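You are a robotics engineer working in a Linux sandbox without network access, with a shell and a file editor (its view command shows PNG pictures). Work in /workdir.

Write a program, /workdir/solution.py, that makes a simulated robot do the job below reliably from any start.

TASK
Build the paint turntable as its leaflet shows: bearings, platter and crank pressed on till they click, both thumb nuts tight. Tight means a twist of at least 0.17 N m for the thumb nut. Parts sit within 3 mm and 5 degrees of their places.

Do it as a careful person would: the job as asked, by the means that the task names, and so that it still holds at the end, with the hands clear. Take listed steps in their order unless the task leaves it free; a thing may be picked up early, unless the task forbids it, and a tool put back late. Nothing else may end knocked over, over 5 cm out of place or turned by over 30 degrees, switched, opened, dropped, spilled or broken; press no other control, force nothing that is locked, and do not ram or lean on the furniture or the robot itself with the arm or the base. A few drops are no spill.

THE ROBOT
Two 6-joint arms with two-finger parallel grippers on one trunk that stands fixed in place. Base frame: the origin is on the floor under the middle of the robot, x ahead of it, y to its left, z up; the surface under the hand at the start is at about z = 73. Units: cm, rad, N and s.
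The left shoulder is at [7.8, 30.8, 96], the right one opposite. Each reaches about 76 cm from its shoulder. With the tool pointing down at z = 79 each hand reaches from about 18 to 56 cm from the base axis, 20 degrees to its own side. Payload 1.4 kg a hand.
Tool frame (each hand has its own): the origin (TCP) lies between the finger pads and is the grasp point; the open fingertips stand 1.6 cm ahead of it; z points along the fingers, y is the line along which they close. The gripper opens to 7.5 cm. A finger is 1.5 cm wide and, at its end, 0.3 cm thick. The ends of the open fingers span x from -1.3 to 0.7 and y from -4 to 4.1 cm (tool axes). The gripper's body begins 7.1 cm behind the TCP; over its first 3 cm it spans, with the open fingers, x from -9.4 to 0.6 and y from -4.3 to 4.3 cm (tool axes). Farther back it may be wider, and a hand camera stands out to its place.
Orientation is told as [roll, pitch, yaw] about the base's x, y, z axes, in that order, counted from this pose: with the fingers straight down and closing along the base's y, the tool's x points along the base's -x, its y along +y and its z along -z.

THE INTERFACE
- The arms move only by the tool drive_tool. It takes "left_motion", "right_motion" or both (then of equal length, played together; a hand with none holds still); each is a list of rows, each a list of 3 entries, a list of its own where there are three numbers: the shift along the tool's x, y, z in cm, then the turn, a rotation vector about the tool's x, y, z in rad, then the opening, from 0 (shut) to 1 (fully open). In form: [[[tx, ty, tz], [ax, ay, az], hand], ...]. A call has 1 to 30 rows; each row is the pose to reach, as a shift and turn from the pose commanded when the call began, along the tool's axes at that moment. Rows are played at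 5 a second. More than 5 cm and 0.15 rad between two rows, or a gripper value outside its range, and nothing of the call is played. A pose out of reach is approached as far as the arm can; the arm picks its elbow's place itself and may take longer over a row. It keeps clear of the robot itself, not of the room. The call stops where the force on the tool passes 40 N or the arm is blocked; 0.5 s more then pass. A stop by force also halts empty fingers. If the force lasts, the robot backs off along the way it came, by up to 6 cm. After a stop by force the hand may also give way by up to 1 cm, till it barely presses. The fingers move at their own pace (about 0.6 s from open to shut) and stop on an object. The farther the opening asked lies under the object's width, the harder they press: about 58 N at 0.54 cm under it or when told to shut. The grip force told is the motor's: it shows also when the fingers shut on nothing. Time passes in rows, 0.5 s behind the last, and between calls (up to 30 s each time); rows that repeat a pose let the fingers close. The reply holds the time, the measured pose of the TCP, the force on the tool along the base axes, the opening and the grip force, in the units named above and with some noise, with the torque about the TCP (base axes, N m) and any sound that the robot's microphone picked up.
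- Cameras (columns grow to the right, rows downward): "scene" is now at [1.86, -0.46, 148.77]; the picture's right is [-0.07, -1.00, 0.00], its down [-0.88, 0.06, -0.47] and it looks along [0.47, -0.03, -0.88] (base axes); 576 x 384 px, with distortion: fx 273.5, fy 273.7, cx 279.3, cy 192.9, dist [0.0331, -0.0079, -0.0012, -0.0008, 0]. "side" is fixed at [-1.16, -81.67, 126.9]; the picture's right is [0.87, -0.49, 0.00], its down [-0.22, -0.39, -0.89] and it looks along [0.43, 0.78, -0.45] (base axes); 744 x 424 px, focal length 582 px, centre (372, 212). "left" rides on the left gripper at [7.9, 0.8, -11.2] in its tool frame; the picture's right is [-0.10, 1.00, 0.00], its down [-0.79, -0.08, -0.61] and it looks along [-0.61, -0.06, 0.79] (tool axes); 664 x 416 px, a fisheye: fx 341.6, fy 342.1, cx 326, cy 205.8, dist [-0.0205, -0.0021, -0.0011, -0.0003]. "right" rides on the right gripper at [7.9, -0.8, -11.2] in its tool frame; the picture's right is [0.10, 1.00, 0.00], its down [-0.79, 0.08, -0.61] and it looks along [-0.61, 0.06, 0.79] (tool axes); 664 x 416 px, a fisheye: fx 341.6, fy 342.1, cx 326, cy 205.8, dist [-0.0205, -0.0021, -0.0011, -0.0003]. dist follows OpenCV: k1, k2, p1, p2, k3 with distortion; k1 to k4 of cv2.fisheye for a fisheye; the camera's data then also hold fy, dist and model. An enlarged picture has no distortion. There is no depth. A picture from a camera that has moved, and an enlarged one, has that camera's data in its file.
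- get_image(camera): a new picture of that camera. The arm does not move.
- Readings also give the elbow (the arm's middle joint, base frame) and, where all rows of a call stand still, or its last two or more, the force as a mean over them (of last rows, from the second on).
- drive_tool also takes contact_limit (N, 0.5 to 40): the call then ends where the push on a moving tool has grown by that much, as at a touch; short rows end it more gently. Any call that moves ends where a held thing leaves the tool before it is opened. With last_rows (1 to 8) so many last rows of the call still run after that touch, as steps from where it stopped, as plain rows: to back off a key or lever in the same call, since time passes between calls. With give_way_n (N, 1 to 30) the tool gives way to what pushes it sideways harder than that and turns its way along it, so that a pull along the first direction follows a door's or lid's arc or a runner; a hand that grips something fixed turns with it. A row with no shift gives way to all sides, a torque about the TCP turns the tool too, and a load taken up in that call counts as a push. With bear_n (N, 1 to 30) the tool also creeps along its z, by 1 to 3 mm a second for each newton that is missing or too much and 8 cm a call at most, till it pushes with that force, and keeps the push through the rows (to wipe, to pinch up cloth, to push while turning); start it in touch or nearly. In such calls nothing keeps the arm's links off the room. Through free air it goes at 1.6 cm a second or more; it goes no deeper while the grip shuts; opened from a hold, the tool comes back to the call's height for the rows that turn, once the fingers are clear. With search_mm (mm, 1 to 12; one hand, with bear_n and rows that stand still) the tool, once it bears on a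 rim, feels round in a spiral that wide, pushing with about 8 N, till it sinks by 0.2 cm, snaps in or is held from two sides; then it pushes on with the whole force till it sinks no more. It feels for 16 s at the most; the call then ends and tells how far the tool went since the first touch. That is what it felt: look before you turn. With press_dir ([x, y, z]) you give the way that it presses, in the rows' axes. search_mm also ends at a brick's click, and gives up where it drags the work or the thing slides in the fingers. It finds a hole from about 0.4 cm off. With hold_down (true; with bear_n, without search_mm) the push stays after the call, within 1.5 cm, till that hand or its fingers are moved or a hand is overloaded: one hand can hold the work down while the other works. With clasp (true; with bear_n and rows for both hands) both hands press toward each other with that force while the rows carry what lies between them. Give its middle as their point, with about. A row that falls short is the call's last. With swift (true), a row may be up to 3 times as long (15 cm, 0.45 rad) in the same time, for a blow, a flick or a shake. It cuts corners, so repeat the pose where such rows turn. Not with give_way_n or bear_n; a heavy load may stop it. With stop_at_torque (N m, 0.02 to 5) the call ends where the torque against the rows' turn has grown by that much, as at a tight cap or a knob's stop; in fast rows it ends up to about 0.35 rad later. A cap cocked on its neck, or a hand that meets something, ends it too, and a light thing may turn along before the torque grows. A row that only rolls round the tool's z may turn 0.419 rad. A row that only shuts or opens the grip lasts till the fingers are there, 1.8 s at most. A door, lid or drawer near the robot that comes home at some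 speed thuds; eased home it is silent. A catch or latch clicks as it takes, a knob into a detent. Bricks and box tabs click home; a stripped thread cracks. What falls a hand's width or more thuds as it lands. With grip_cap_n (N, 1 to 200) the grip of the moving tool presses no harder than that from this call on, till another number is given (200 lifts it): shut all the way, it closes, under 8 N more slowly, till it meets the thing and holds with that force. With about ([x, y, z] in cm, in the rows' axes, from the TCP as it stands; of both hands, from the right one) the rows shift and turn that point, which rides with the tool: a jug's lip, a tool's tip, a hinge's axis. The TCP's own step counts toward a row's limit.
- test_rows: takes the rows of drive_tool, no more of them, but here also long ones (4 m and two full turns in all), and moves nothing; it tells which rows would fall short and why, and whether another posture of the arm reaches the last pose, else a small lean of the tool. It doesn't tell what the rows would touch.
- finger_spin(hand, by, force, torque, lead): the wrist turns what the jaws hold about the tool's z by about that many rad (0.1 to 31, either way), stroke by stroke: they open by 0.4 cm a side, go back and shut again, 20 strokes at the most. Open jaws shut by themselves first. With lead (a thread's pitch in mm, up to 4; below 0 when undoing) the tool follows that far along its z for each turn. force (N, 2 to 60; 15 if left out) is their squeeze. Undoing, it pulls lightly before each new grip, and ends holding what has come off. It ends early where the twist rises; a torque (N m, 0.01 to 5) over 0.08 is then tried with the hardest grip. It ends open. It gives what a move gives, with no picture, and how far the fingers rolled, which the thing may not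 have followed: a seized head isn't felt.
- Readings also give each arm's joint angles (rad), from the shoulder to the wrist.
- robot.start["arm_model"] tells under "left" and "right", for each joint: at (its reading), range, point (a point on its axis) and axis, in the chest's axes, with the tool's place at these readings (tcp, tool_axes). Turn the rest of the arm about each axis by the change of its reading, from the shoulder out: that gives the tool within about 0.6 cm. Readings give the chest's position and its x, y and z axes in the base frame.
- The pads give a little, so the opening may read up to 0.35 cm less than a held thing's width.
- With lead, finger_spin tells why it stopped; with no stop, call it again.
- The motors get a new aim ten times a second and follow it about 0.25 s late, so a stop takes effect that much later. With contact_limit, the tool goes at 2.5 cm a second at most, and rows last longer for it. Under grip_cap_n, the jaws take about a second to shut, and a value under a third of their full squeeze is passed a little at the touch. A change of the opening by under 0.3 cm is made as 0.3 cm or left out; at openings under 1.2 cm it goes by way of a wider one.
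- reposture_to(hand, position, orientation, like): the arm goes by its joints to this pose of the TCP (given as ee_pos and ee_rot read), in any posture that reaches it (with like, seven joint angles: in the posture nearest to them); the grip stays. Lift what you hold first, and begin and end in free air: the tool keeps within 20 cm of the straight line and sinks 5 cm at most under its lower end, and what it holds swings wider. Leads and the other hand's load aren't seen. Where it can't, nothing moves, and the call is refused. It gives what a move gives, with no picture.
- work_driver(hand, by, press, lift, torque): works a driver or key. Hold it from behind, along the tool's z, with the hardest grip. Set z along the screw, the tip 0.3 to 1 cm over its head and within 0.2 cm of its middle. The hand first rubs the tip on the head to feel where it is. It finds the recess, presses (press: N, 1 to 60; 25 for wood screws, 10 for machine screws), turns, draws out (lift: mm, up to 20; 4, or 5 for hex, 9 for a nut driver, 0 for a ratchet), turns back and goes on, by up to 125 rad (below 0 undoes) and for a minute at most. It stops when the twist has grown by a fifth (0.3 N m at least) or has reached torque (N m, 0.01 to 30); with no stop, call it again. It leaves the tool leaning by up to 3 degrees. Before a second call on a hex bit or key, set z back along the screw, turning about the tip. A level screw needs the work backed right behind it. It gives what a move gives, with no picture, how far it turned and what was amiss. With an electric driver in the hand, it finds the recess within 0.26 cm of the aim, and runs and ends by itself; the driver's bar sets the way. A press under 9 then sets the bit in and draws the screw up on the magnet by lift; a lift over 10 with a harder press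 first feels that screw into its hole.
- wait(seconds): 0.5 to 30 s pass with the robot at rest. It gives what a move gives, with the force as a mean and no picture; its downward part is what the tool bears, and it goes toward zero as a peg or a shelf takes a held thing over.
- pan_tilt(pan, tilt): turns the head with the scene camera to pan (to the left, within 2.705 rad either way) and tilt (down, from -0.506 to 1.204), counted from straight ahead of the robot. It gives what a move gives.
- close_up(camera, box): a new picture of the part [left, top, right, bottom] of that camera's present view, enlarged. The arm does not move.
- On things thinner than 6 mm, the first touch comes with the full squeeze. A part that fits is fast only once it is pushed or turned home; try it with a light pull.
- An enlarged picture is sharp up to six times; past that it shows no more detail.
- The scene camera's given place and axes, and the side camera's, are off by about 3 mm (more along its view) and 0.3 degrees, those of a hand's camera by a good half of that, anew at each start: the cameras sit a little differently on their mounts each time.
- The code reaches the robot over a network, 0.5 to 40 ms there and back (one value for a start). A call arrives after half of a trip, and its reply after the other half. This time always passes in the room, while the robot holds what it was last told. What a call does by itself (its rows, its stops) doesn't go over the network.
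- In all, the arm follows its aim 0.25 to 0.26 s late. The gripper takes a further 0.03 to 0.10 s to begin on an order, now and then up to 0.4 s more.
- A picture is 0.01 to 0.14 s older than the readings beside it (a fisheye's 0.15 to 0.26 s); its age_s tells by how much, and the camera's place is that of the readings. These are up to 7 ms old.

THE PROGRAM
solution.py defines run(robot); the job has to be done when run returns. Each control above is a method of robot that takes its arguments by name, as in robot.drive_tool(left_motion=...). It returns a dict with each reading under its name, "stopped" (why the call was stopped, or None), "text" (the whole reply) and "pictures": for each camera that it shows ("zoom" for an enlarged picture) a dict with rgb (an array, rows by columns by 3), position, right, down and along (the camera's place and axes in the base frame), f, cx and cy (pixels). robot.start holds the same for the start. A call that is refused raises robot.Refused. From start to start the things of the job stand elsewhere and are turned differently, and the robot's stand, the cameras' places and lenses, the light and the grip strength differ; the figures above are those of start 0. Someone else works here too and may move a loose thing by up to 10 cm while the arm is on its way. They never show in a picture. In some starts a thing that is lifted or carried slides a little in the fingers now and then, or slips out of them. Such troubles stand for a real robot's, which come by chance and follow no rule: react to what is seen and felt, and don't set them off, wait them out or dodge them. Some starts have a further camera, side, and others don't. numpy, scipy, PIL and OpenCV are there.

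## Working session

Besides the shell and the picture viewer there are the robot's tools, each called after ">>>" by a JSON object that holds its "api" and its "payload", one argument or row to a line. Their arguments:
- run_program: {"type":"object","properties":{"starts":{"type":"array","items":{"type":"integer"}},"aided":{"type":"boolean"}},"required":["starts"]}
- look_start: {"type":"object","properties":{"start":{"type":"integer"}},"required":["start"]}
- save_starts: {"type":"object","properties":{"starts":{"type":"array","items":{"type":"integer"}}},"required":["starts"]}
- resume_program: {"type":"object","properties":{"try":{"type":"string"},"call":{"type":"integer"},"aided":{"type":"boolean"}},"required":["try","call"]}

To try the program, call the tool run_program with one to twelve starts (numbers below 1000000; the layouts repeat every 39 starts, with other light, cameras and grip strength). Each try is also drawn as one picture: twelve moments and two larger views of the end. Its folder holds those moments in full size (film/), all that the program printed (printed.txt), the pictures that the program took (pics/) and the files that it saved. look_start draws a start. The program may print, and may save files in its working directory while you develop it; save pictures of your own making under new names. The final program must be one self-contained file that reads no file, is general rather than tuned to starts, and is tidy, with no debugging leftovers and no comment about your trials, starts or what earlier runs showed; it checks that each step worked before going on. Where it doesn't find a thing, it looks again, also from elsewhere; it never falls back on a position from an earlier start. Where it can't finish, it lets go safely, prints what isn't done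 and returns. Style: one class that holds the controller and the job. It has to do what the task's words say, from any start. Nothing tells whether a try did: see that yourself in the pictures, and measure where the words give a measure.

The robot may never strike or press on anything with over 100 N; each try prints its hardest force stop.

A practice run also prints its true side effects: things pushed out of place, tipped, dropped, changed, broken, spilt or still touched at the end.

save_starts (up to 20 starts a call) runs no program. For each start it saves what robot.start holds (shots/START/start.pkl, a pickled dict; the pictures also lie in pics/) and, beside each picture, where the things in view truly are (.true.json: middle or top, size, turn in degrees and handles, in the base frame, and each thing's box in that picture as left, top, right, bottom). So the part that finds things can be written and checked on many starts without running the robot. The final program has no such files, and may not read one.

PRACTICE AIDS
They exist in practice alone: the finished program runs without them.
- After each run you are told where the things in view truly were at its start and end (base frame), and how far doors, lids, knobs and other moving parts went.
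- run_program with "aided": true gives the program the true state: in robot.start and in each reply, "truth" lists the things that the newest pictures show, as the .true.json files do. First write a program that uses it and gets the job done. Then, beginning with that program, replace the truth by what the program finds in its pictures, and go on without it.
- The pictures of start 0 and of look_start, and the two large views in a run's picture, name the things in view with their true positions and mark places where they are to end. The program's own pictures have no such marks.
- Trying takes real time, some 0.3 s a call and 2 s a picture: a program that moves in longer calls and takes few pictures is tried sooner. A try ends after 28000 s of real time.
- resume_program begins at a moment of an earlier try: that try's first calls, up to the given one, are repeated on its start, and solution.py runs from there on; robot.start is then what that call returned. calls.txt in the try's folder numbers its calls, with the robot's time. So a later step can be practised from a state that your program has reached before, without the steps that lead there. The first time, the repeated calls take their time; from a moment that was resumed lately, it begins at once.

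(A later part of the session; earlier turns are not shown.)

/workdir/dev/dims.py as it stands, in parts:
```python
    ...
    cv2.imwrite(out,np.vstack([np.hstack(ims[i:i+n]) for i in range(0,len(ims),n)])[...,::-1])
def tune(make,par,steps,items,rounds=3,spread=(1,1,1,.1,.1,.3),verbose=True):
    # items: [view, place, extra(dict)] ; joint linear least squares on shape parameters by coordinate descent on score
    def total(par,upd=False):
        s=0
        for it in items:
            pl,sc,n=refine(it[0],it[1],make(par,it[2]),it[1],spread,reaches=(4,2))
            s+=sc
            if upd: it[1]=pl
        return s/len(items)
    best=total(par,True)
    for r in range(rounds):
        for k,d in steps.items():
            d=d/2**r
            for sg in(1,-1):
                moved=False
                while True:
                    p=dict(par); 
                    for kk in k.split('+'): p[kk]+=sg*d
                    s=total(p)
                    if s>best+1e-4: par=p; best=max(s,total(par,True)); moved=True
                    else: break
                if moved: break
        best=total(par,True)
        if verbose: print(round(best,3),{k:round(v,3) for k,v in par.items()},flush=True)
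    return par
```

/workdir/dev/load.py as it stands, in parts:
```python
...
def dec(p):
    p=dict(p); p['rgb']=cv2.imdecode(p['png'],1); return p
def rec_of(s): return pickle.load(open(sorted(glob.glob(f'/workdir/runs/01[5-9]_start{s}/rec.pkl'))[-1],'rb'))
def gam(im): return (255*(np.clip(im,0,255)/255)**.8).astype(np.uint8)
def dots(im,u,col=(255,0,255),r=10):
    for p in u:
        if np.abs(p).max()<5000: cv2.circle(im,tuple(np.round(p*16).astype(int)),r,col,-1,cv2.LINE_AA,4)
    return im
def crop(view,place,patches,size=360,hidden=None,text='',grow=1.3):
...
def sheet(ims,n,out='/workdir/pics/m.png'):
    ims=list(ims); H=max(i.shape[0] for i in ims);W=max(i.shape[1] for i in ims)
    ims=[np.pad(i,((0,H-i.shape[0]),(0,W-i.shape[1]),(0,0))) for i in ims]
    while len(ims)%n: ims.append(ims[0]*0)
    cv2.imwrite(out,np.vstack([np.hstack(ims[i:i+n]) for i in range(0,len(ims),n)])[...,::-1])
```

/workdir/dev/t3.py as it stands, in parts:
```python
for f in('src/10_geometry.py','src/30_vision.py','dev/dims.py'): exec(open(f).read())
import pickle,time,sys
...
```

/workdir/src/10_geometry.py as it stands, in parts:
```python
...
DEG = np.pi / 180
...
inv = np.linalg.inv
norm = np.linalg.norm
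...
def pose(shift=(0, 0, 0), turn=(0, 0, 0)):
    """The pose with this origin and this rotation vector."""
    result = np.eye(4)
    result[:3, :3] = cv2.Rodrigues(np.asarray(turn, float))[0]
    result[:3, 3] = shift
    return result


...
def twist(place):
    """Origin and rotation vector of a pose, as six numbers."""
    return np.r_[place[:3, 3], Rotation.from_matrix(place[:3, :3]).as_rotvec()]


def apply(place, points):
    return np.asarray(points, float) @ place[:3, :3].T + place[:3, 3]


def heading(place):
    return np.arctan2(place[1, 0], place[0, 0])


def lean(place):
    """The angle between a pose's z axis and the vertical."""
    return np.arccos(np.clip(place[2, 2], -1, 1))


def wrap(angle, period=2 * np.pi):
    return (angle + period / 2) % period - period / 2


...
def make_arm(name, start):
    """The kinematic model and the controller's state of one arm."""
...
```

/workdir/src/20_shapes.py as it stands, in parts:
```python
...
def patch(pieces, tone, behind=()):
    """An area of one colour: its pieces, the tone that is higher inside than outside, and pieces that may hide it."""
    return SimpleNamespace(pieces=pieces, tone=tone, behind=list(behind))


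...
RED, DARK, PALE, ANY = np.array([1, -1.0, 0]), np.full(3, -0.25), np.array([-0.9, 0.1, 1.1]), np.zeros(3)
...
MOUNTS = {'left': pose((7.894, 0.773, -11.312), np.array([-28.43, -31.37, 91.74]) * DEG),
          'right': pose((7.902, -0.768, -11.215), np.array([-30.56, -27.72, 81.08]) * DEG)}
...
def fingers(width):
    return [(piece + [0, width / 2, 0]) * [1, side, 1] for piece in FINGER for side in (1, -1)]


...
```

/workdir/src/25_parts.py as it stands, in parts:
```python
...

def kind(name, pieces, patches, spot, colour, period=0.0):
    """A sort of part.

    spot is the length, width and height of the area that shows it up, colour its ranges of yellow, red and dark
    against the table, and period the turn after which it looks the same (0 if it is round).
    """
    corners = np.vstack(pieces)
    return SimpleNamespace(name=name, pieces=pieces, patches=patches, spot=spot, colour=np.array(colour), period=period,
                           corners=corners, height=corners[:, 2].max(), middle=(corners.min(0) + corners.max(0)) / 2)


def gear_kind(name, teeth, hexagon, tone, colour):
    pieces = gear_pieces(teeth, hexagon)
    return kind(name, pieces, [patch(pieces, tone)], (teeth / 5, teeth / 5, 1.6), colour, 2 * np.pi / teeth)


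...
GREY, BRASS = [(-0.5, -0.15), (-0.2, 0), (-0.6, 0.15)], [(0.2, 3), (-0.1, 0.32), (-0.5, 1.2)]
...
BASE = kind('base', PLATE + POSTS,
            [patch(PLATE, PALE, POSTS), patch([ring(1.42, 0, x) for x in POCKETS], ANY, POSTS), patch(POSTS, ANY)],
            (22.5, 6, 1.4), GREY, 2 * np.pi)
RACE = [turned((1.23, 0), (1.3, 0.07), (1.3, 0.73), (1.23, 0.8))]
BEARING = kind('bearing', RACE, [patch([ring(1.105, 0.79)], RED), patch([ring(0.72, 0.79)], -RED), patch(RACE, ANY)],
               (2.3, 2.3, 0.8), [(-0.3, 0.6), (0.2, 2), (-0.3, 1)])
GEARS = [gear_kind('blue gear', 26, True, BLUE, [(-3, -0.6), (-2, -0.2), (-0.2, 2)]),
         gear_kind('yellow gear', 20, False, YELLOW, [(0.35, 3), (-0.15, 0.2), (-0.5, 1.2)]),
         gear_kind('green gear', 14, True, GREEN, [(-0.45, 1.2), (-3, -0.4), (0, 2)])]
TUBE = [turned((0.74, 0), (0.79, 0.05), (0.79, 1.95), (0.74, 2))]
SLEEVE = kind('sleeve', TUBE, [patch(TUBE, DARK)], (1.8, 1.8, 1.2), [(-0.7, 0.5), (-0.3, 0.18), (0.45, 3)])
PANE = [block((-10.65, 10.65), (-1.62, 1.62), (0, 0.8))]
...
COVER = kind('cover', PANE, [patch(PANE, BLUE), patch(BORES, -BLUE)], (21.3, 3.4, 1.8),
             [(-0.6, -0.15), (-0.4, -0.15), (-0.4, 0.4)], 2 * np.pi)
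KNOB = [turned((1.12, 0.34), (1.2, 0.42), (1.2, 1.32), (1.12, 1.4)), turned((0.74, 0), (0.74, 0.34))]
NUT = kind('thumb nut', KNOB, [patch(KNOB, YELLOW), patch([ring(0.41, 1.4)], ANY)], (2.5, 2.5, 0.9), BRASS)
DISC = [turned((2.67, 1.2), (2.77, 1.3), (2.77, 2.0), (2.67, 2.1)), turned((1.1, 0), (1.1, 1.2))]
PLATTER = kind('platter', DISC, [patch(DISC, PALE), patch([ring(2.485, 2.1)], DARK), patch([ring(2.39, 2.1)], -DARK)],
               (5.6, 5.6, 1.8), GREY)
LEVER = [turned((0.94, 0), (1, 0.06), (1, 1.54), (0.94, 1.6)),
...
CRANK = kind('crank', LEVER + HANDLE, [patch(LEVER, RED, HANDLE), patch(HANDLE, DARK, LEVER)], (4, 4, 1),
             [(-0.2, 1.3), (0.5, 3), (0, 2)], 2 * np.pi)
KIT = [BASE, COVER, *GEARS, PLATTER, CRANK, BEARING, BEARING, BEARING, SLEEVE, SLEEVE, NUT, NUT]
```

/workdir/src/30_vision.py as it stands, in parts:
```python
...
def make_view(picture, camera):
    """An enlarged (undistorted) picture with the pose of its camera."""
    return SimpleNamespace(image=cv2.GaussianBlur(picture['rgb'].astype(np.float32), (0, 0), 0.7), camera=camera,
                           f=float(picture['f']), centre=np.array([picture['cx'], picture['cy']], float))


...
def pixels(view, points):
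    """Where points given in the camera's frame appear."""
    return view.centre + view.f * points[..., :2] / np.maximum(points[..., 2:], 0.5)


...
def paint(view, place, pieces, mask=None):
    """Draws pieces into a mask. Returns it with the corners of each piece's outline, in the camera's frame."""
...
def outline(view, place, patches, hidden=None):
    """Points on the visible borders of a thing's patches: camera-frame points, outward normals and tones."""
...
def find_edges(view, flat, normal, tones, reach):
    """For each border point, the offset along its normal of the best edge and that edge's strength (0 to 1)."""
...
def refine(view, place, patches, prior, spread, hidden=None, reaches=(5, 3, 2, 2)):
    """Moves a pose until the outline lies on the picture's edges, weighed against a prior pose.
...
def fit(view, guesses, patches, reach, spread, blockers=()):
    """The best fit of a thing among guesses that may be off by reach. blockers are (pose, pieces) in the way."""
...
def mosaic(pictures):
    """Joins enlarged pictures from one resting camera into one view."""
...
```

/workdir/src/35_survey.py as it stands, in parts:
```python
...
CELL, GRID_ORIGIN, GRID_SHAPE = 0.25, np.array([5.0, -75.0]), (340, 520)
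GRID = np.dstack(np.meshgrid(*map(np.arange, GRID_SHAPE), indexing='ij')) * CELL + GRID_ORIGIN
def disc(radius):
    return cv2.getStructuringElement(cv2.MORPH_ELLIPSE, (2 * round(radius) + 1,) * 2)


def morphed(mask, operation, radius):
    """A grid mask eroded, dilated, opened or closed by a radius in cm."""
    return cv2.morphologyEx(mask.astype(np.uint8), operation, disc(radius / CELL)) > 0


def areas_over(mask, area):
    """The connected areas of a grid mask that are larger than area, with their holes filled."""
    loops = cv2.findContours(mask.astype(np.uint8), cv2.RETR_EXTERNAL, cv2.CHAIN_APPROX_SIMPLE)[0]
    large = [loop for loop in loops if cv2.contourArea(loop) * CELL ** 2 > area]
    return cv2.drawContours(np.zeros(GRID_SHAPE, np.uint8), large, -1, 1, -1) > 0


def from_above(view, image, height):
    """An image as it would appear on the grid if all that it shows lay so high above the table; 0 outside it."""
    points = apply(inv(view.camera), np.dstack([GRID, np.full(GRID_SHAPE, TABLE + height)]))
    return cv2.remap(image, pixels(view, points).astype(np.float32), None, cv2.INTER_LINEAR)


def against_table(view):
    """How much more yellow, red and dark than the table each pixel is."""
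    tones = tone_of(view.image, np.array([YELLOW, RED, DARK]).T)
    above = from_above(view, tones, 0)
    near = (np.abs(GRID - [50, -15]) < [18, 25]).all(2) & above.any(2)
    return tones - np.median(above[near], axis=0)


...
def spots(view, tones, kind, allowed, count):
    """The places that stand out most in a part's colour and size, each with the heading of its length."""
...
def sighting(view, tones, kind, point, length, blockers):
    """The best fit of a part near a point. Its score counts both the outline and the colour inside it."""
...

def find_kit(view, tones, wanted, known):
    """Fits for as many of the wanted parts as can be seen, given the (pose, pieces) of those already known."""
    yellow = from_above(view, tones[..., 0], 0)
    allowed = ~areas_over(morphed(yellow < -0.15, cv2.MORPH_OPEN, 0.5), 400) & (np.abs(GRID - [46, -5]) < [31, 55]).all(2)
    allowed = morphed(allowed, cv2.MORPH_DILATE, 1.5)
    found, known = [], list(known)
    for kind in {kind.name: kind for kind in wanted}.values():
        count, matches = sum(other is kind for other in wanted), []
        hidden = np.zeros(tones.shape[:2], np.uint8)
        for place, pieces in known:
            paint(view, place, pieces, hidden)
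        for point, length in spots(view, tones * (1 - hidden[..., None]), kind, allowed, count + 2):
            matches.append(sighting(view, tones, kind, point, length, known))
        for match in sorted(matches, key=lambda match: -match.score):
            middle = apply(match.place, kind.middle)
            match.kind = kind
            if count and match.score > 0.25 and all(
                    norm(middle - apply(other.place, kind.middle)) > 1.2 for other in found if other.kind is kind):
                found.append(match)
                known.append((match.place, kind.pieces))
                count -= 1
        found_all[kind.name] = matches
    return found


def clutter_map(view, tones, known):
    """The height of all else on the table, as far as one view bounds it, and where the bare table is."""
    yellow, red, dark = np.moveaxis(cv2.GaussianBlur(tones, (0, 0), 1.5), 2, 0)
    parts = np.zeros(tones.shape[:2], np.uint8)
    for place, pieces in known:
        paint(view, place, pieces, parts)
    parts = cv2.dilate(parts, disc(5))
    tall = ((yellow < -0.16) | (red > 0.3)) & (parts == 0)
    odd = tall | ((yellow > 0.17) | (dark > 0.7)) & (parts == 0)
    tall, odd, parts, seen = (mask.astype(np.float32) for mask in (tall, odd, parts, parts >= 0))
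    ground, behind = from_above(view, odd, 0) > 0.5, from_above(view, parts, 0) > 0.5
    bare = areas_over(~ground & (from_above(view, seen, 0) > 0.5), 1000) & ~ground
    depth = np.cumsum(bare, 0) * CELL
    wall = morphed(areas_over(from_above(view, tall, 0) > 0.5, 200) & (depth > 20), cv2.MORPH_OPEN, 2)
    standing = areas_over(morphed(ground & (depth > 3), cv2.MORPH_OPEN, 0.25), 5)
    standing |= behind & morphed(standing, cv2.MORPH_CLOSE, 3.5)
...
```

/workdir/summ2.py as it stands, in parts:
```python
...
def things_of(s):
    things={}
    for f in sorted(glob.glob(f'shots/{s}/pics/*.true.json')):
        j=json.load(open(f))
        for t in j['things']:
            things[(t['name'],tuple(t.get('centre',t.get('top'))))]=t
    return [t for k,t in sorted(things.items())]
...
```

View /workdir/pics/m.png

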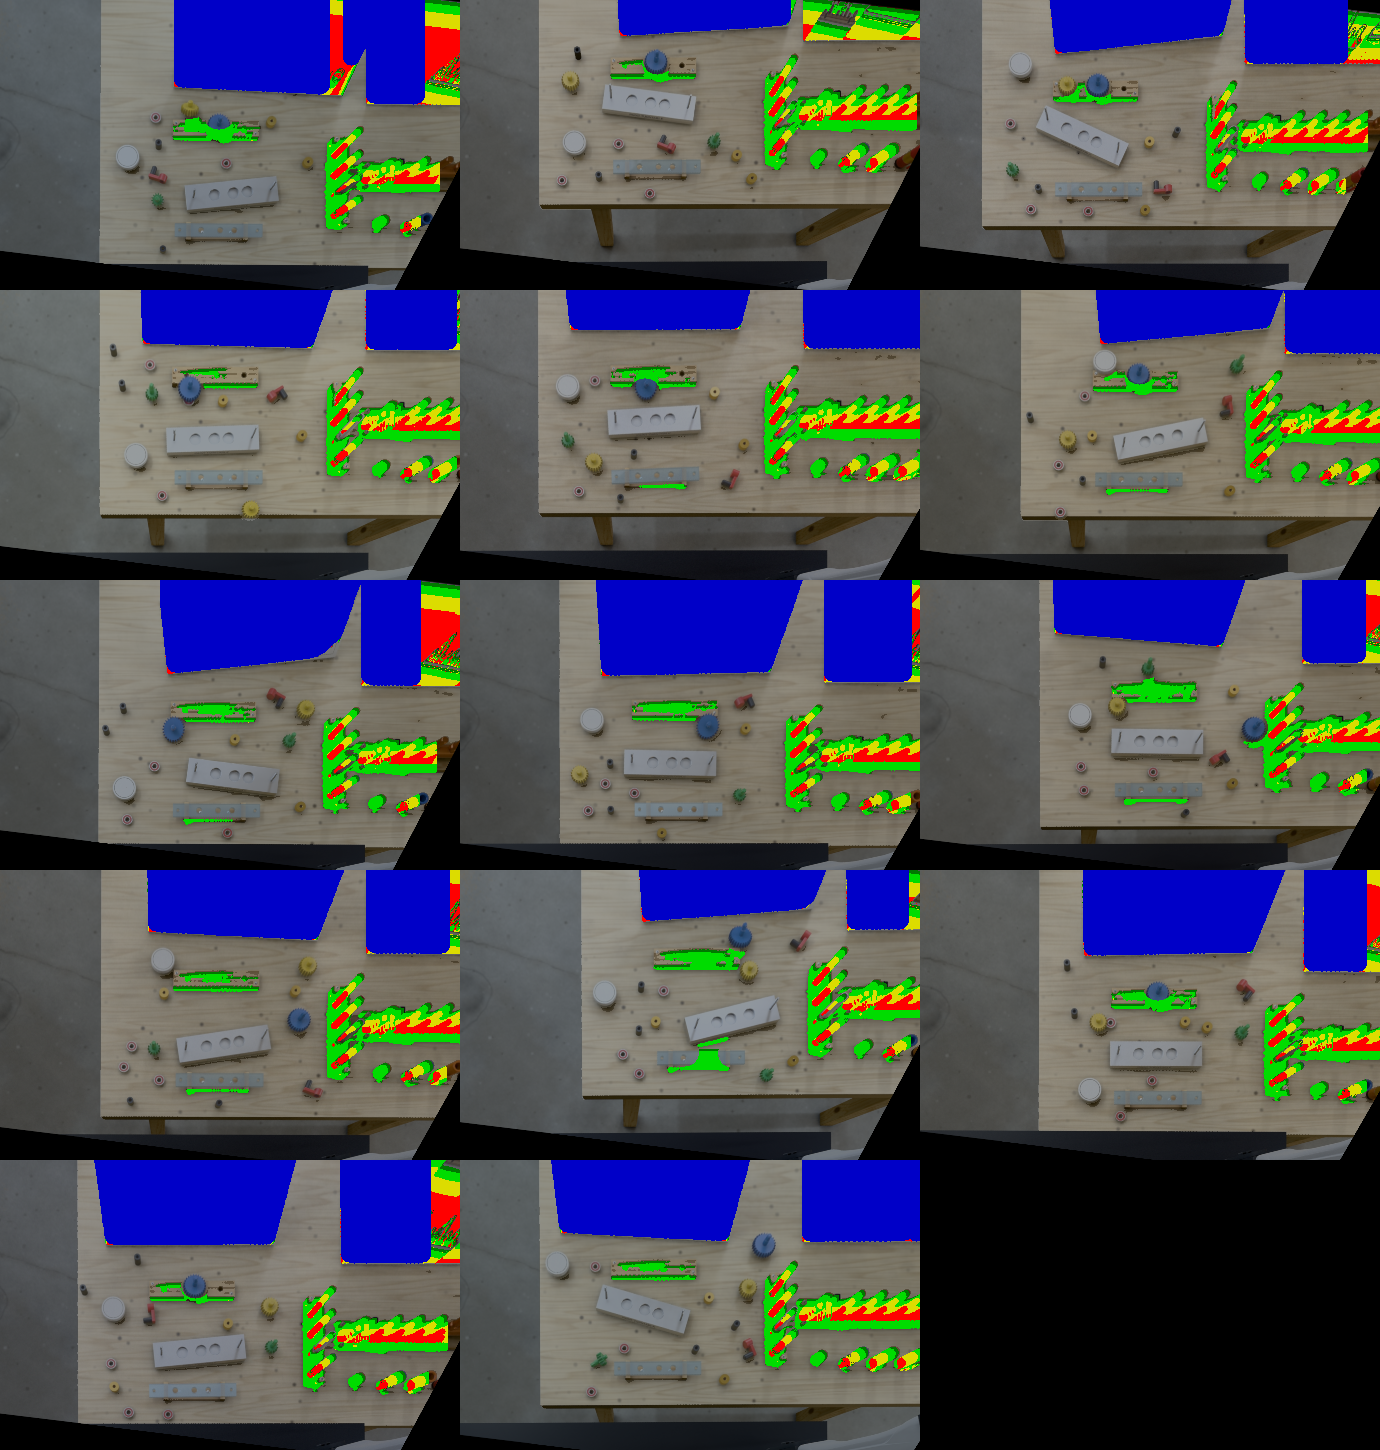

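```bash
cd /workdir && python - <<'EOF'
p='src/25_parts.py'; s=open(p).read()
s=s.replace("def kind(name, pieces, patches, spot, colour, period=0.0):","def kind(name, pieces, patches, spot, colour, least, period=0.0):")
s=s.replace("against the table, and period the turn after which it looks the same (0 if it is round).","against the table, least the lowest score of a fit that counts as a find, and period the turn after which it\n    looks the same (0 if it is round).")
s=s.replace("colour=np.array(colour), period=period,\n                           corners=corners, height=corners[:, 2].max(), middle=","colour=np.array(colour), least=least,\n                           period=period, corners=corners, height=corners[:, 2].max(),\n                           middle=")
s=s.replace("colour, 2 * np.pi / teeth)","colour, 0.36, 2 * np.pi / teeth)").replace("GREY, 2 * np.pi)","GREY, 0.25, 2 * np.pi)").replace("(-0.3, 1)])","(-0.3, 1)], 0.3)").replace("(0.45, 3)])","(0.45, 3)], 0.42)").replace("(-0.4, 0.4)], 2","(-0.4, 0.4)], 0.25, 2").replace("0.9), BRASS)","0.9), BRASS, 0.5)").replace("1.8), GREY)","1.8), GREY, 0.24)").replace("(0, 2)], 2 * np.pi)","(0, 2)], 0.55, 2 * np.pi)")
open(p,'w').write(s)
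p='src/35_survey.py'; s=open(p).read()
a=s.index('def find_kit(')
s=s[:a]+'''def find_kit(view, tones, wanted, known):
    """Fits for as many of the wanted parts as can be seen, given the (pose, pieces) of those already known."""
    pale = morphed(from_above(view, tones[..., 0], 0) < -0.15, cv2.MORPH_OPEN, 0.5)
    allowed = morphed(~areas_over(pale, 400), cv2.MORPH_DILATE, 1.5) & (np.abs(GRID - [46, -5]) < [31, 55]).all(2)
    found, known = [], list(known)
    for kind in wanted:
        hidden = np.zeros(tones.shape[:2], np.uint8)
        for place, pieces in known:
            paint(view, place, pieces, hidden)
        best = None
        for point, length in spots(view, tones * (1 - cv2.dilate(hidden, disc(2))[..., None]), kind, allowed, 4):
            match = sighting(view, tones, kind, point, length, known)
            if match.score > (best.score if best else kind.least):
                best = match
            if best and best.score > kind.least + 0.08:
                break
        if best:
            found.append(SimpleNamespace(kind=kind, place=best.place, score=best.score))
            known.append((best.place, kind.pieces))
    return found


def clutter_map(view, tones, known):
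    """The height of all else on the table, as far as one view bounds it, and where the table is bare."""
    yellow, red, dark = np.moveaxis(cv2.GaussianBlur(tones, (0, 0), 1.5), 2, 0)
    parts = np.zeros(tones.shape[:2], np.uint8)
    for place, pieces in known:
        paint(view, place, pieces, parts)
    others = cv2.dilate(parts, disc(7)) == 0
    tall = ((yellow < -0.16) | (red > 0.3)) & others
    odd = tall | ((yellow + 2 * red > 0.24) | (dark > 0.7)) & others

    def level(mask, height):
        return from_above(view, mask.astype(np.float32), height) > 0.4

    bare = areas_over(level(~odd, 0), 1000) & level(~odd, 0)
    depth = np.cumsum(bare, 0) * CELL
    standing = depth > 3
    for height in (0, 1.5):
        solid = morphed(morphed(level(odd, height) & (depth > 3), cv2.MORPH_OPEN, 0.25), cv2.MORPH_CLOSE, 0.75)
        solid |= level(~others, height) & morphed(solid, cv2.MORPH_CLOSE, 3.5)
        standing &= areas_over(solid, 5)
    heights = 1.7 * standing.astype(np.float32)
    for height in range(3, 11):
        standing &= level(tall, height)
        heights[standing] = height + 0.2
    wall = morphed(areas_over(level(tall, 0), 200) & (depth > 20), cv2.MORPH_OPEN, 2)
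    heights[np.cumsum(wall, 0) > 0] = 30
    return heights, bare
'''
open(p,'w').write(s)
EOF
cat > dev/t7.py <<'EOF'
exec(open('/workdir/dev/load.py').read())
NAME={'base':'turntable base','cover':'clear cover','bearing':'ball bearing','sleeve':'spacer sleeve','platter':'white platter','crank':'red crank'}
ims=[]
for s in map(int,sys.argv[1:]):
    v=mosaic([dec(p) for p in rec_of(s)['tiles']]); t0=time.time(); c=against_table(v); T=things_of(s);  o=f'{s}:'
    found=find_kit(v,c,KIT,[])
    for m in found:
            k=m.kind;tt=[t for t in T if t['name']==NAME.get(k.name,k.name)]
            p=apply(m.place,k.middle); t=min(tt,key=lambda t:norm(p[:2]-t['centre'][:2])); d=norm(p[:2]-t['centre'][:2])
            ok=d<1.3 and abs(lean(m.place)/DEG-t['tilt'])<8 and (k not in(BASE,COVER) or abs(wrap(heading(m.place)-t['yaw']*DEG))<.05)
            o+=f' {k.name[:2]}{m.score*100:.0f}'+('' if ok else 'X' if d>3 else f"?({d:.1f},{lean(m.place)/DEG:.0f}/{t['tilt']},y{wrap(heading(m.place)-t['yaw']*DEG)/DEG:.0f})")
    h,bare=clutter_map(v,c,[(m.place,m.kind.pieces) for m in found])
    im=gam(from_above(v,v.image,0))//2; im[bare]+=30; im[h>1.3]=im[h>1.3]//2+np.uint8([0,120,0]); im[h>2]=(220,220,0);im[h>6]=(255,0,0);im[h>20]=(0,0,200)
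    ims.append(im[::-1,::-1][50:290,130:440])
    print(o,len(found),f'{time.time()-t0:.0f}s',flush=True)
sheet(ims,5)
EOF
python dev/t7.py 0 1 2 3 4 5 6 7 8 9 10 11 12 21
```

```text
0: ba46 co50 bl72 ye53 gr56 pl43 cr70 be60 be56 sl74 sl79 th63 th60 13 3s
1: ba52 co53 bl72 ye61 gr64 pl46 cr74 be69 be66 be65 sl70 th70 th67 13 4s
2: ba46 co53 bl73 ye46 gr63 pl42 cr72 be69 be66 be59 sl74 sl74 th68 th65 14 4s
3: ba50 co54 bl65 ye52 gr61 pl41 cr70 be64 be56 sl61 sl59 th63 th61 13 4s
4: ba55 co55 bl61 ye52 gr62 pl37 cr68 be66 be49 sl77 sl74 th64 th58 13 4s
5: ba53 co53 bl69 ye52 gr58 pl35 cr63 be63 be63 be55 sl72 sl58 th67 th63 14 4s
6: ba56 co50 bl66 ye56 gr63 pl50 cr73 be61 be69 be67 sl65 sl56 th69 th61 14 4s
7: ba53 co56 bl58 ye55 gr59 pl43 cr71 be67 be62 be64 sl77 sl73 th63 th62 14 3s
8: ba55 co53 bl62 ye47 gr59 pl49 cr65 be62 be58 be66 sl78 sl70 th68 th65 14 4s
9: ba52 co47 bl67 ye53 gr57 pl39 cr69 be63 be58 be57 sl72 sl75 th60 th59 14 4s
10: ba47 co52 bl67 ye50 gr64 pl38 cr71 be62 be58 be62 sl77 sl77 th68 th63 14 5s
11: ba57 co52 bl73 ye56 gr62 pl52 cr73 be71 be71 be57 sl76 sl65 th62 th61 14 4s
12: ba52 co53 bl70 ye54 gr59 pl39 cr66 be60 be61 be59 sl68 sl77 th60 th61 14 5s
21: ba40 co51 bl67 ye53 gr60 pl37 cr69 be60 be56 be56 sl81 sl82 th66 th62 14 4s
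```

View /workdir/pics/m.png

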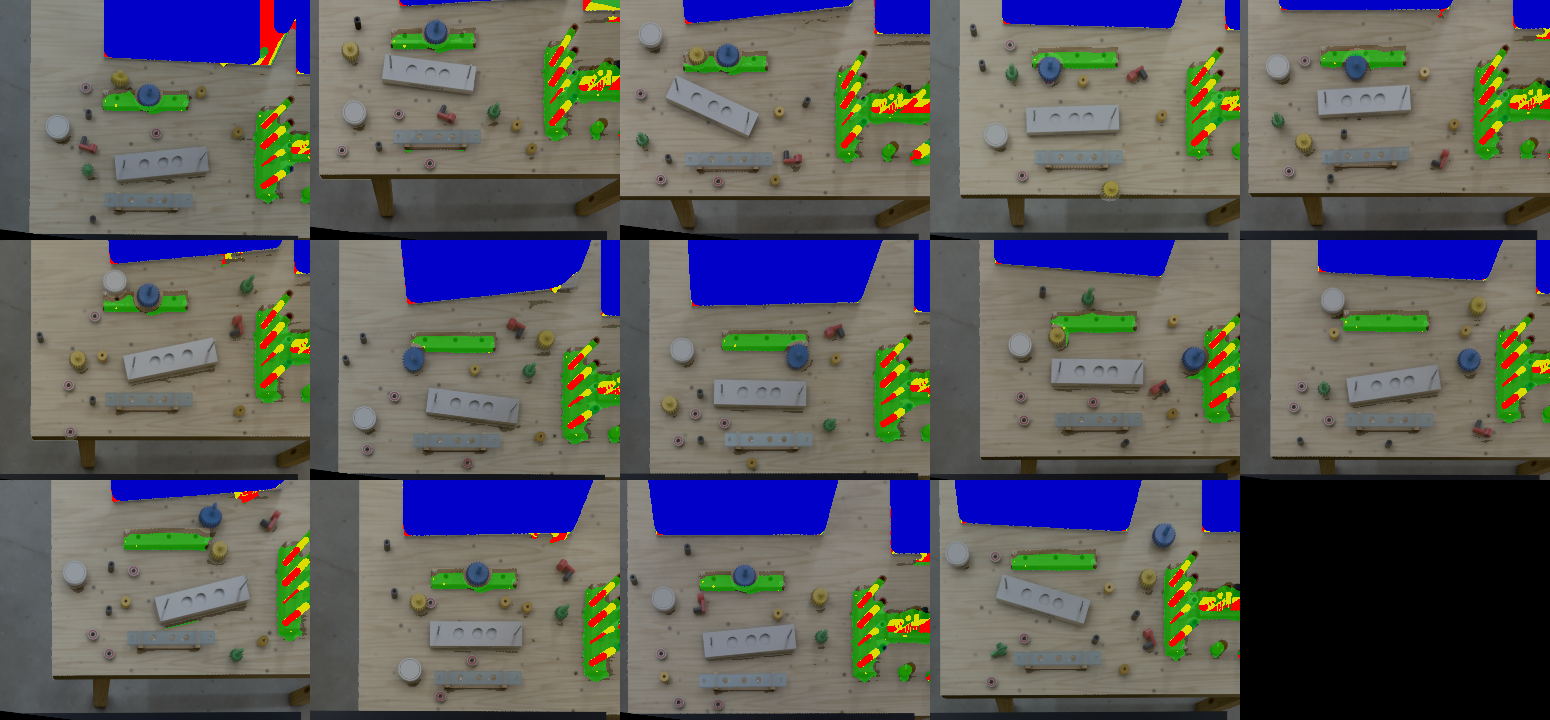

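```bash
cd /workdir && cat > dev/t9.py <<'EOF'
exec(open('/workdir/dev/load.py').read())
print([(t['centre'],t['tilt']) for t in things_of(1) if 'sleeve' in t['name']])
v=mosaic([dec(p) for p in rec_of(1)['tiles']]); c=against_table(v)
ims=[]
for t in things_of(1):
    if 'sleeve' in t['name']:
        pl=pose(t['centre'])@pose((0,0,-1)); m=sighting(v,c,SLEEVE,np.array(t['centre']),0,[]); print(m.score,twist(m.place))
        ims.append(crop(v,m.place,SLEEVE.patches,300,grow=3))
sheet(ims,2)
import itertools
for s in range(39):
    T=[t for t in things_of(s) if t['name'] in('ball bearing','thumb nut','spacer sleeve','blue gear','yellow gear','green gear','red crank','white platter')]
    o=[(a['name'][:8],b['name'][:8],round(float(norm(np.subtract(a['centre'],b['centre'])[:2])-(a['size'][0]+b['size'][0])/2),1)) for a,b in itertools.combinations(T,2)]
    o=[x for x in o if x[2]<1.2]
    if o or len(T)!=12: print(s,len(T),o)
EOF
python dev/t9.py
```

```text
[([40.0, 5.0, 74.0], 0), ([70.4, 10.1, 74.0], 0)]
0.6969584198538205 [40.21  5.07 73.   -0.    0.    0.  ]
0.5385951835212041 [70.61 10.28 73.   -0.    0.    0.  ]
0 12 [('ball bea', 'green ge', -2.3)]
3 12 [('ball bea', 'blue gea', -2.3)]
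4 12 [('ball bea', 'green ge', -1.9)]
11 12 [('ball bea', 'yellow g', -0.4)]
16 12 [('ball bea', 'blue gea', -4.1)]
```

View /workdir/pics/m.png

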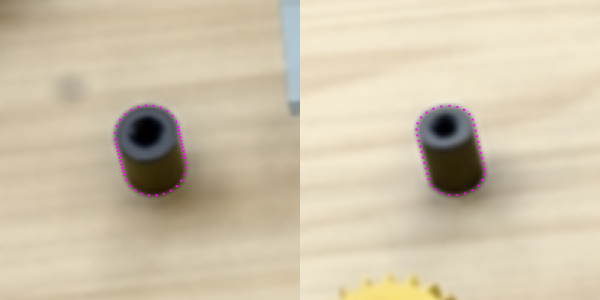

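```bash
cd /workdir && sed -i 's/\[(-0.7, 0.5), (-0.3, 0.18), (0.45, 3)\]/[(-0.7, 0.9), (-0.3, 0.16), (0.45, 3)]/' src/25_parts.py && sed -i 's/kind, allowed, 4)/kind, allowed, 6)/' src/35_survey.py && python dev/t7.py 1 10 3 21
cat > dev/t10.py <<'EOF'
exec(open('/workdir/dev/load.py').read())
ims=[]
r=rec_of(0); a=make_arm('right',r['start']); print(a.limits.T/DEG, a.axes[0], make_arm('left',r['start']).limits.T/DEG)
for s in map(int,sys.argv[1:]):
    r=rec_of(s)
    for name in('right','left'):
        o=f'{s} {name[0]}'
        for n,q,w,tag,p in r['views']:
            if n==name and isinstance(tag,str):
                v=make_view(dec(p),MOUNTS[n]); P=[patch(fingers(w)[:4],DARK)]
                m=fit(v,[np.eye(4)],P,.5,[.2,.2,.2,.004,.004,.004]); o+=f' {tag} w{w} {m.score:.2f} {twist(m.place)*[10,10,10,57,57,57]}'
                im=gam(v.image); dots(im,pixels(v,outline(v,m.place,P)[0])); ims.append(cv2.resize(im,(380,380),interpolation=cv2.INTER_AREA))
        print(o)
sheet(ims[:8],4)
EOF
python dev/t10.py 0 1 2 3 5 12 21
```

```text
1: ba52 co53 bl72 ye61 gr64 pl46 cr74 be69 be66 be65 sl75 sl79 th70 th67 14 4s
10: ba47 co52 bl67 ye50 gr64 pl38 cr71 be62 be58 be62 sl77 sl79 th68 th63 14 4s
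3: ba50 co54 bl65 ye52 gr61 pl41 cr70 be64 be56 sl80 sl70 th63 th61 13 4s
21: ba40 co51 bl67 ye53 gr60 pl37 cr69 be60 be56 be56 sl81 sl82 th66 th62 14 5s
[[-148.    -88.     24.06  -88.      2.   -118.  ]
 [ 173.    118.    175.     88.    178.    118.  ]] [0. 0. 1.] [[-148.    -88.     24.06  -88.      2.   -118.  ]
 [ 173.    118.    175.     88.    178.    118.  ]]
0 r open w7.5 0.31 [ 1.99  1.13 -1.49 -0.05 -0.13  0.03] half w2.04 0.29 [ 2.65  1.08 -1.11 -0.19 -0.07 -0.14]
0 l open w7.5 0.27 [ 1.87 -0.21 -2.49  0.04 -0.1  -0.03] half w2.04 0.26 [ 1.66 -0.14  0.12  0.06 -0.05  0.  ]
1 r open w7.5 0.32 [ 1.48  2.06 -0.81 -0.04 -0.12 -0.03] half w1.98 0.27 [ 2.23  2.04 -0.53 -0.21 -0.01 -0.07]
1 l open w7.5 0.30 [ 2.2   0.21 -0.89  0.09 -0.15 -0.04] half w2.0 0.28 [ 2.76  0.29 -0.6   0.23 -0.08  0.05]
2 r open w7.51 0.29 [ 0.59 -0.08  0.02 -0.08 -0.12  0.07] half w2.06 0.29 [ 1.28 -0.16 -0.14 -0.23 -0.06 -0.09]
2 l open w7.51 0.26 [ 2.43 -1.39 -3.23  0.03 -0.12 -0.02] half w2.0 0.23 [ 1.86 -1.32  0.39 -0.01 -0.07 -0.02]
3 r open w7.49 0.33 [ 1.58 -0.13 -3.71 -0.07 -0.13  0.07] half w2.01 0.26 [ 1.15 -0.19 -0.56  0.01 -0.06 -0.07]
3 l open w7.49 0.27 [ 0.09  0.67 -0.74 -0.05 -0.1   0.05] half w2.05 0.30 [ 0.96  0.78 -0.75  0.08 -0.05  0.09]
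5 r open w7.5 0.32 [ 1.29 -0.4   0.27 -0.   -0.14  0.01] half w1.98 0.31 [ 2.34 -0.49 -0.17 -0.16 -0.06 -0.14]
5 l open w7.5 0.30 [ 1.11  2.46 -2.34  0.07 -0.12 -0.1 ] half w2.0 0.30 [ 1.75  2.5  -1.89  0.12 -0.08  0.  ]
12 r open w7.5 0.29 [-1.13  1.25  1.47 -0.14 -0.1   0.07] half w1.96 0.29 [ 0.19  1.09  0.6  -0.31 -0.06 -0.09]
12 l open w7.5 0.31 [ 1.35 -0.91 -1.5   0.09 -0.16 -0.06] half w1.99 0.29 [ 1.75 -0.84 -0.58  0.23 -0.05  0.07]
21 r open w7.49 0.31 [ 3.72  2.29 -0.16 -0.11 -0.16  0.07] half w2.0 0.28 [ 3.98  2.37  0.78 -0.17 -0.05  0.01]
21 l open w7.49 0.27 [ 2.08 -1.14 -5.12  0.08 -0.14 -0.05] half w1.98 0.24 [ 0.82 -1.17 -0.35  0.04 -0.04 -0.03]
```

View /workdir/pics/m.png

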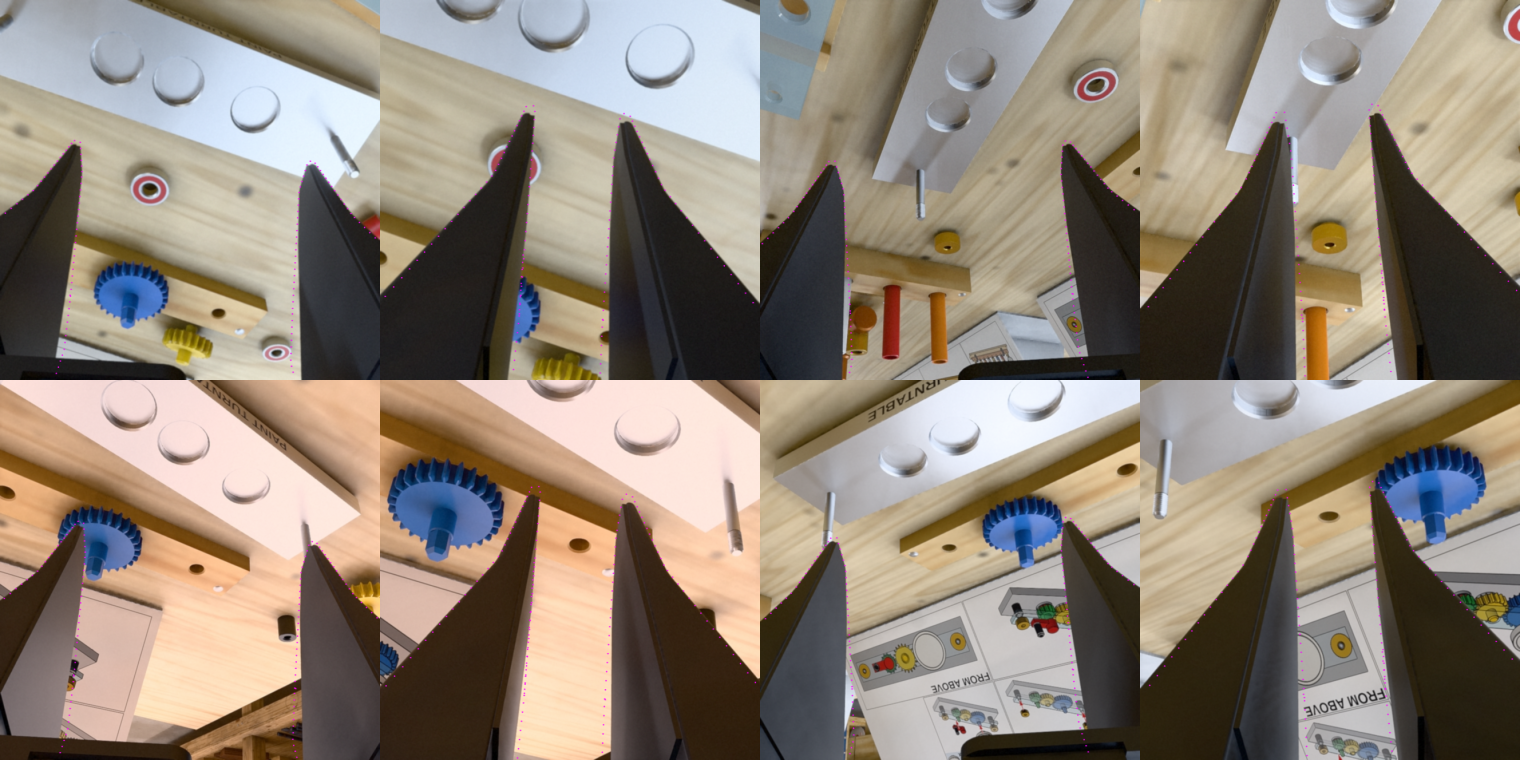

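```bash
cd /workdir && cat > dev/t11.py <<'EOF'
exec(open('/workdir/dev/load.py').read())
src=open('dev/dims.py').read(); exec(src[src.index('def tune'):])
def make(p,w):
    A=[(0.62,(0,p['t0']),1.6),(p['xb0'],(0,p['t0']),1.6),(p['x1'],(0,p['t1']),p['z1']),(p['xb1'],(p['ib1'],p['tb1']),p['z1'])]
    B=[A[2],A[3],(p['x2'],(p['i2'],p['t2']),-5.1),(-5,(p['ib2'],1.0),p['zb2']),(-5,(p['ib3'],2.2),-5.1)]
    F=[np.array([[x,y,z] for x,ys,z in c for y in ys]) for c in(A,B)]
    return [patch([(f+[0,w/2,0])*[1,s,1] for f in F for s in(1,-1)],DARK)]
par=dict(t0=.2,xb0=-.58,x1=.57,t1=.68,z1=-1.2,xb1=-3.7,ib1=0,tb1=.6,x2=.5,i2=.19,t2=2.2,ib2=.05,zb2=-2.3,ib3=.19)
items=[]
for s in (0,2,5,7,9):
    for n,q,w,tag,p in rec_of(s)['views']:
        if isinstance(tag,str):
            v=make_view(dec(p),MOUNTS[n]); h=int(v.image.shape[0]*.86); v.image=v.image[:h]
            # tip from the darkest silhouette
            m=fit(v,[np.eye(4)],make(par,w),.5,[.2,.2,.2,.003,.003,.003]); items.append([v,m.place,7.5 if tag=='open' else w])
import scipy.optimize as so
def resid(x,upd=False):
    p=dict(zip(par,x)); out=[]
    for it,(pts,nrm,goal,wt) in zip(items,E):
        v,pl,w=it; mask=None
        P=make(p,w)[0].pieces; U=[pixels(v,apply(inv(v.camera)@pl,f)) for f in P]
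        # signed distance of edge points to the union of the outlines
        D=[]
        for u in U:
            H=ConvexHull(u).equations; D.append((goal@H[:,:2].T+H[:,2]).max(1))
        out.append(np.min(D,0)*wt)
    return out
for rnd in range(6):
    E=[]
    for v,pl,w in items:
        pts,nrm,tones=outline(v,pl,make(par,w)); u=pixels(v,pts); off,st=find_edges(v,u,nrm,tones,10 if rnd<3 else 4)
        tipw=1+3*(apply(inv(pl)@v.camera,pts)[:,2]>1.3)
        E.append((pts,nrm,u+off[:,None]*nrm,st*tipw))
    x0=np.array(list(par.values())); base=[it[1] for it in items]; n=len(x0)
    def f(x):
        for k,it in enumerate(items): d=x[n+6*(k//2):n+6*(k//2)+6]; it[1]=pose(d[:3],d[3:]*.01)
        return np.concatenate(resid(x[:n])+[(x[:n]-x0)*3,(x[n:].reshape(-1,6)/[.5,.5,.5,.1,.1,.1]).ravel()])
    X=np.r_[x0,np.concatenate([twist(b)*[1,1,1,100,100,100] for b in base[::2]])]
    r=so.least_squares(f,X,loss='soft_l1',f_scale=.5,max_nfev=6,diff_step=None); f(r.x); par=dict(zip(par,r.x[:n]))
    print(round(r.cost),{k:round(float(v),2) for k,v in par.items()},flush=True)
print(r.x[n:].reshape(-1,6)*[10,10,10,.57,.57,.57])
print([round(refine(v,pl,make(par,w),pl,[.01]*3+[.001]*3,reaches=(2,))[1],2) for v,pl,w in items])
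ims=[]
for v,pl,w in items[:8]:
    im=gam(v.image); dots(im,pixels(v,outline(v,pl,make(par,w))[0])); ims.append(cv2.resize(im[130:],None,fx=.57,fy=.57,interpolation=cv2.INTER_AREA))
sheet(ims,4)
EOF
time python dev/t11.py
```

```text
1077 {'t0': 0.16, 'xb0': -0.61, 'x1': 0.51, 't1': 0.78, 'z1': -1.18, 'xb1': -3.68, 'ib1': 0.14, 'tb1': 0.6, 'x2': 0.58, 'i2': 0.19, 't2': 2.32, 'ib2': 0.07, 'zb2': -2.3, 'ib3': 0.19}
595 {'t0': 0.28, 'xb0': -0.51, 'x1': 0.62, 't1': 0.77, 'z1': -1.1, 'xb1': -2.84, 'ib1': 0.05, 'tb1': 0.55, 'x2': 0.62, 'i2': 0.19, 't2': 2.45, 'ib2': 0.12, 'zb2': -6.05, 'ib3': 0.07}
432 {'t0': 0.28, 'xb0': -0.53, 'x1': 0.62, 't1': 0.77, 'z1': -1.12, 'xb1': -2.94, 'ib1': 0.06, 'tb1': 0.55, 'x2': 0.65, 'i2': 0.19, 't2': 2.41, 'ib2': 0.53, 'zb2': -5.95, 'ib3': 0.11}
372 {'t0': 0.27, 'xb0': -0.53, 'x1': 0.61, 't1': 0.77, 'z1': -1.12, 'xb1': -2.96, 'ib1': 0.06, 'tb1': 0.55, 'x2': 0.64, 'i2': 0.19, 't2': 2.41, 'ib2': 0.53, 'zb2': -5.95, 'ib3': 0.13}
357 {'t0': 0.29, 'xb0': -0.5, 'x1': 0.64, 't1': 0.76, 'z1': -1.13, 'xb1': -2.94, 'ib1': 0.07, 'tb1': 0.55, 'x2': 0.65, 'i2': 0.19, 't2': 2.42, 'ib2': 0.53, 'zb2': -5.95, 'ib3': 0.14}
348 {'t0': 0.28, 'xb0': -0.51, 'x1': 0.63, 't1': 0.77, 'z1': -1.13, 'xb1': -2.96, 'ib1': 0.07, 'tb1': 0.55, 'x2': 0.64, 'i2': 0.19, 't2': 2.42, 'ib2': 0.53, 'zb2': -5.95, 'ib3': 0.14}
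[[ 0.48  1.15 -1.51  0.    0.04 -0.24]
 [ 0.38 -0.21 -2.42  0.05 -0.25 -0.02]
 [-1.05 -0.09 -0.02 -0.17  0.1  -0.2 ]
 [ 1.02 -1.4  -3.49 -0.06  0.01  0.24]
 [-0.24 -0.38  0.29  0.05  0.04 -0.24]
 [-0.44  2.43 -2.31  0.01 -0.02 -0.02]
 [-0.57 -0.2   0.75 -0.05  0.01  0.07]
 [ 1.88  0.78 -3.39  0.07 -0.04 -0.02]
 [-3.87  0.71  0.25  0.08 -0.06 -0.16]
 [ 0.48  0.1  -3.92  0.13  0.01 -0.12]]
[0.71, 0.54, 0.71, 0.61, 0.64, 0.61, 0.63, 0.56, 0.73, 0.61, 0.7, 0.61, 0.67, 0.63, 0.67, 0.59, 0.74, 0.61, 0.71, 0.6]
real	0m18.130s
user	0m20.350s
sys	0m0.347s
```

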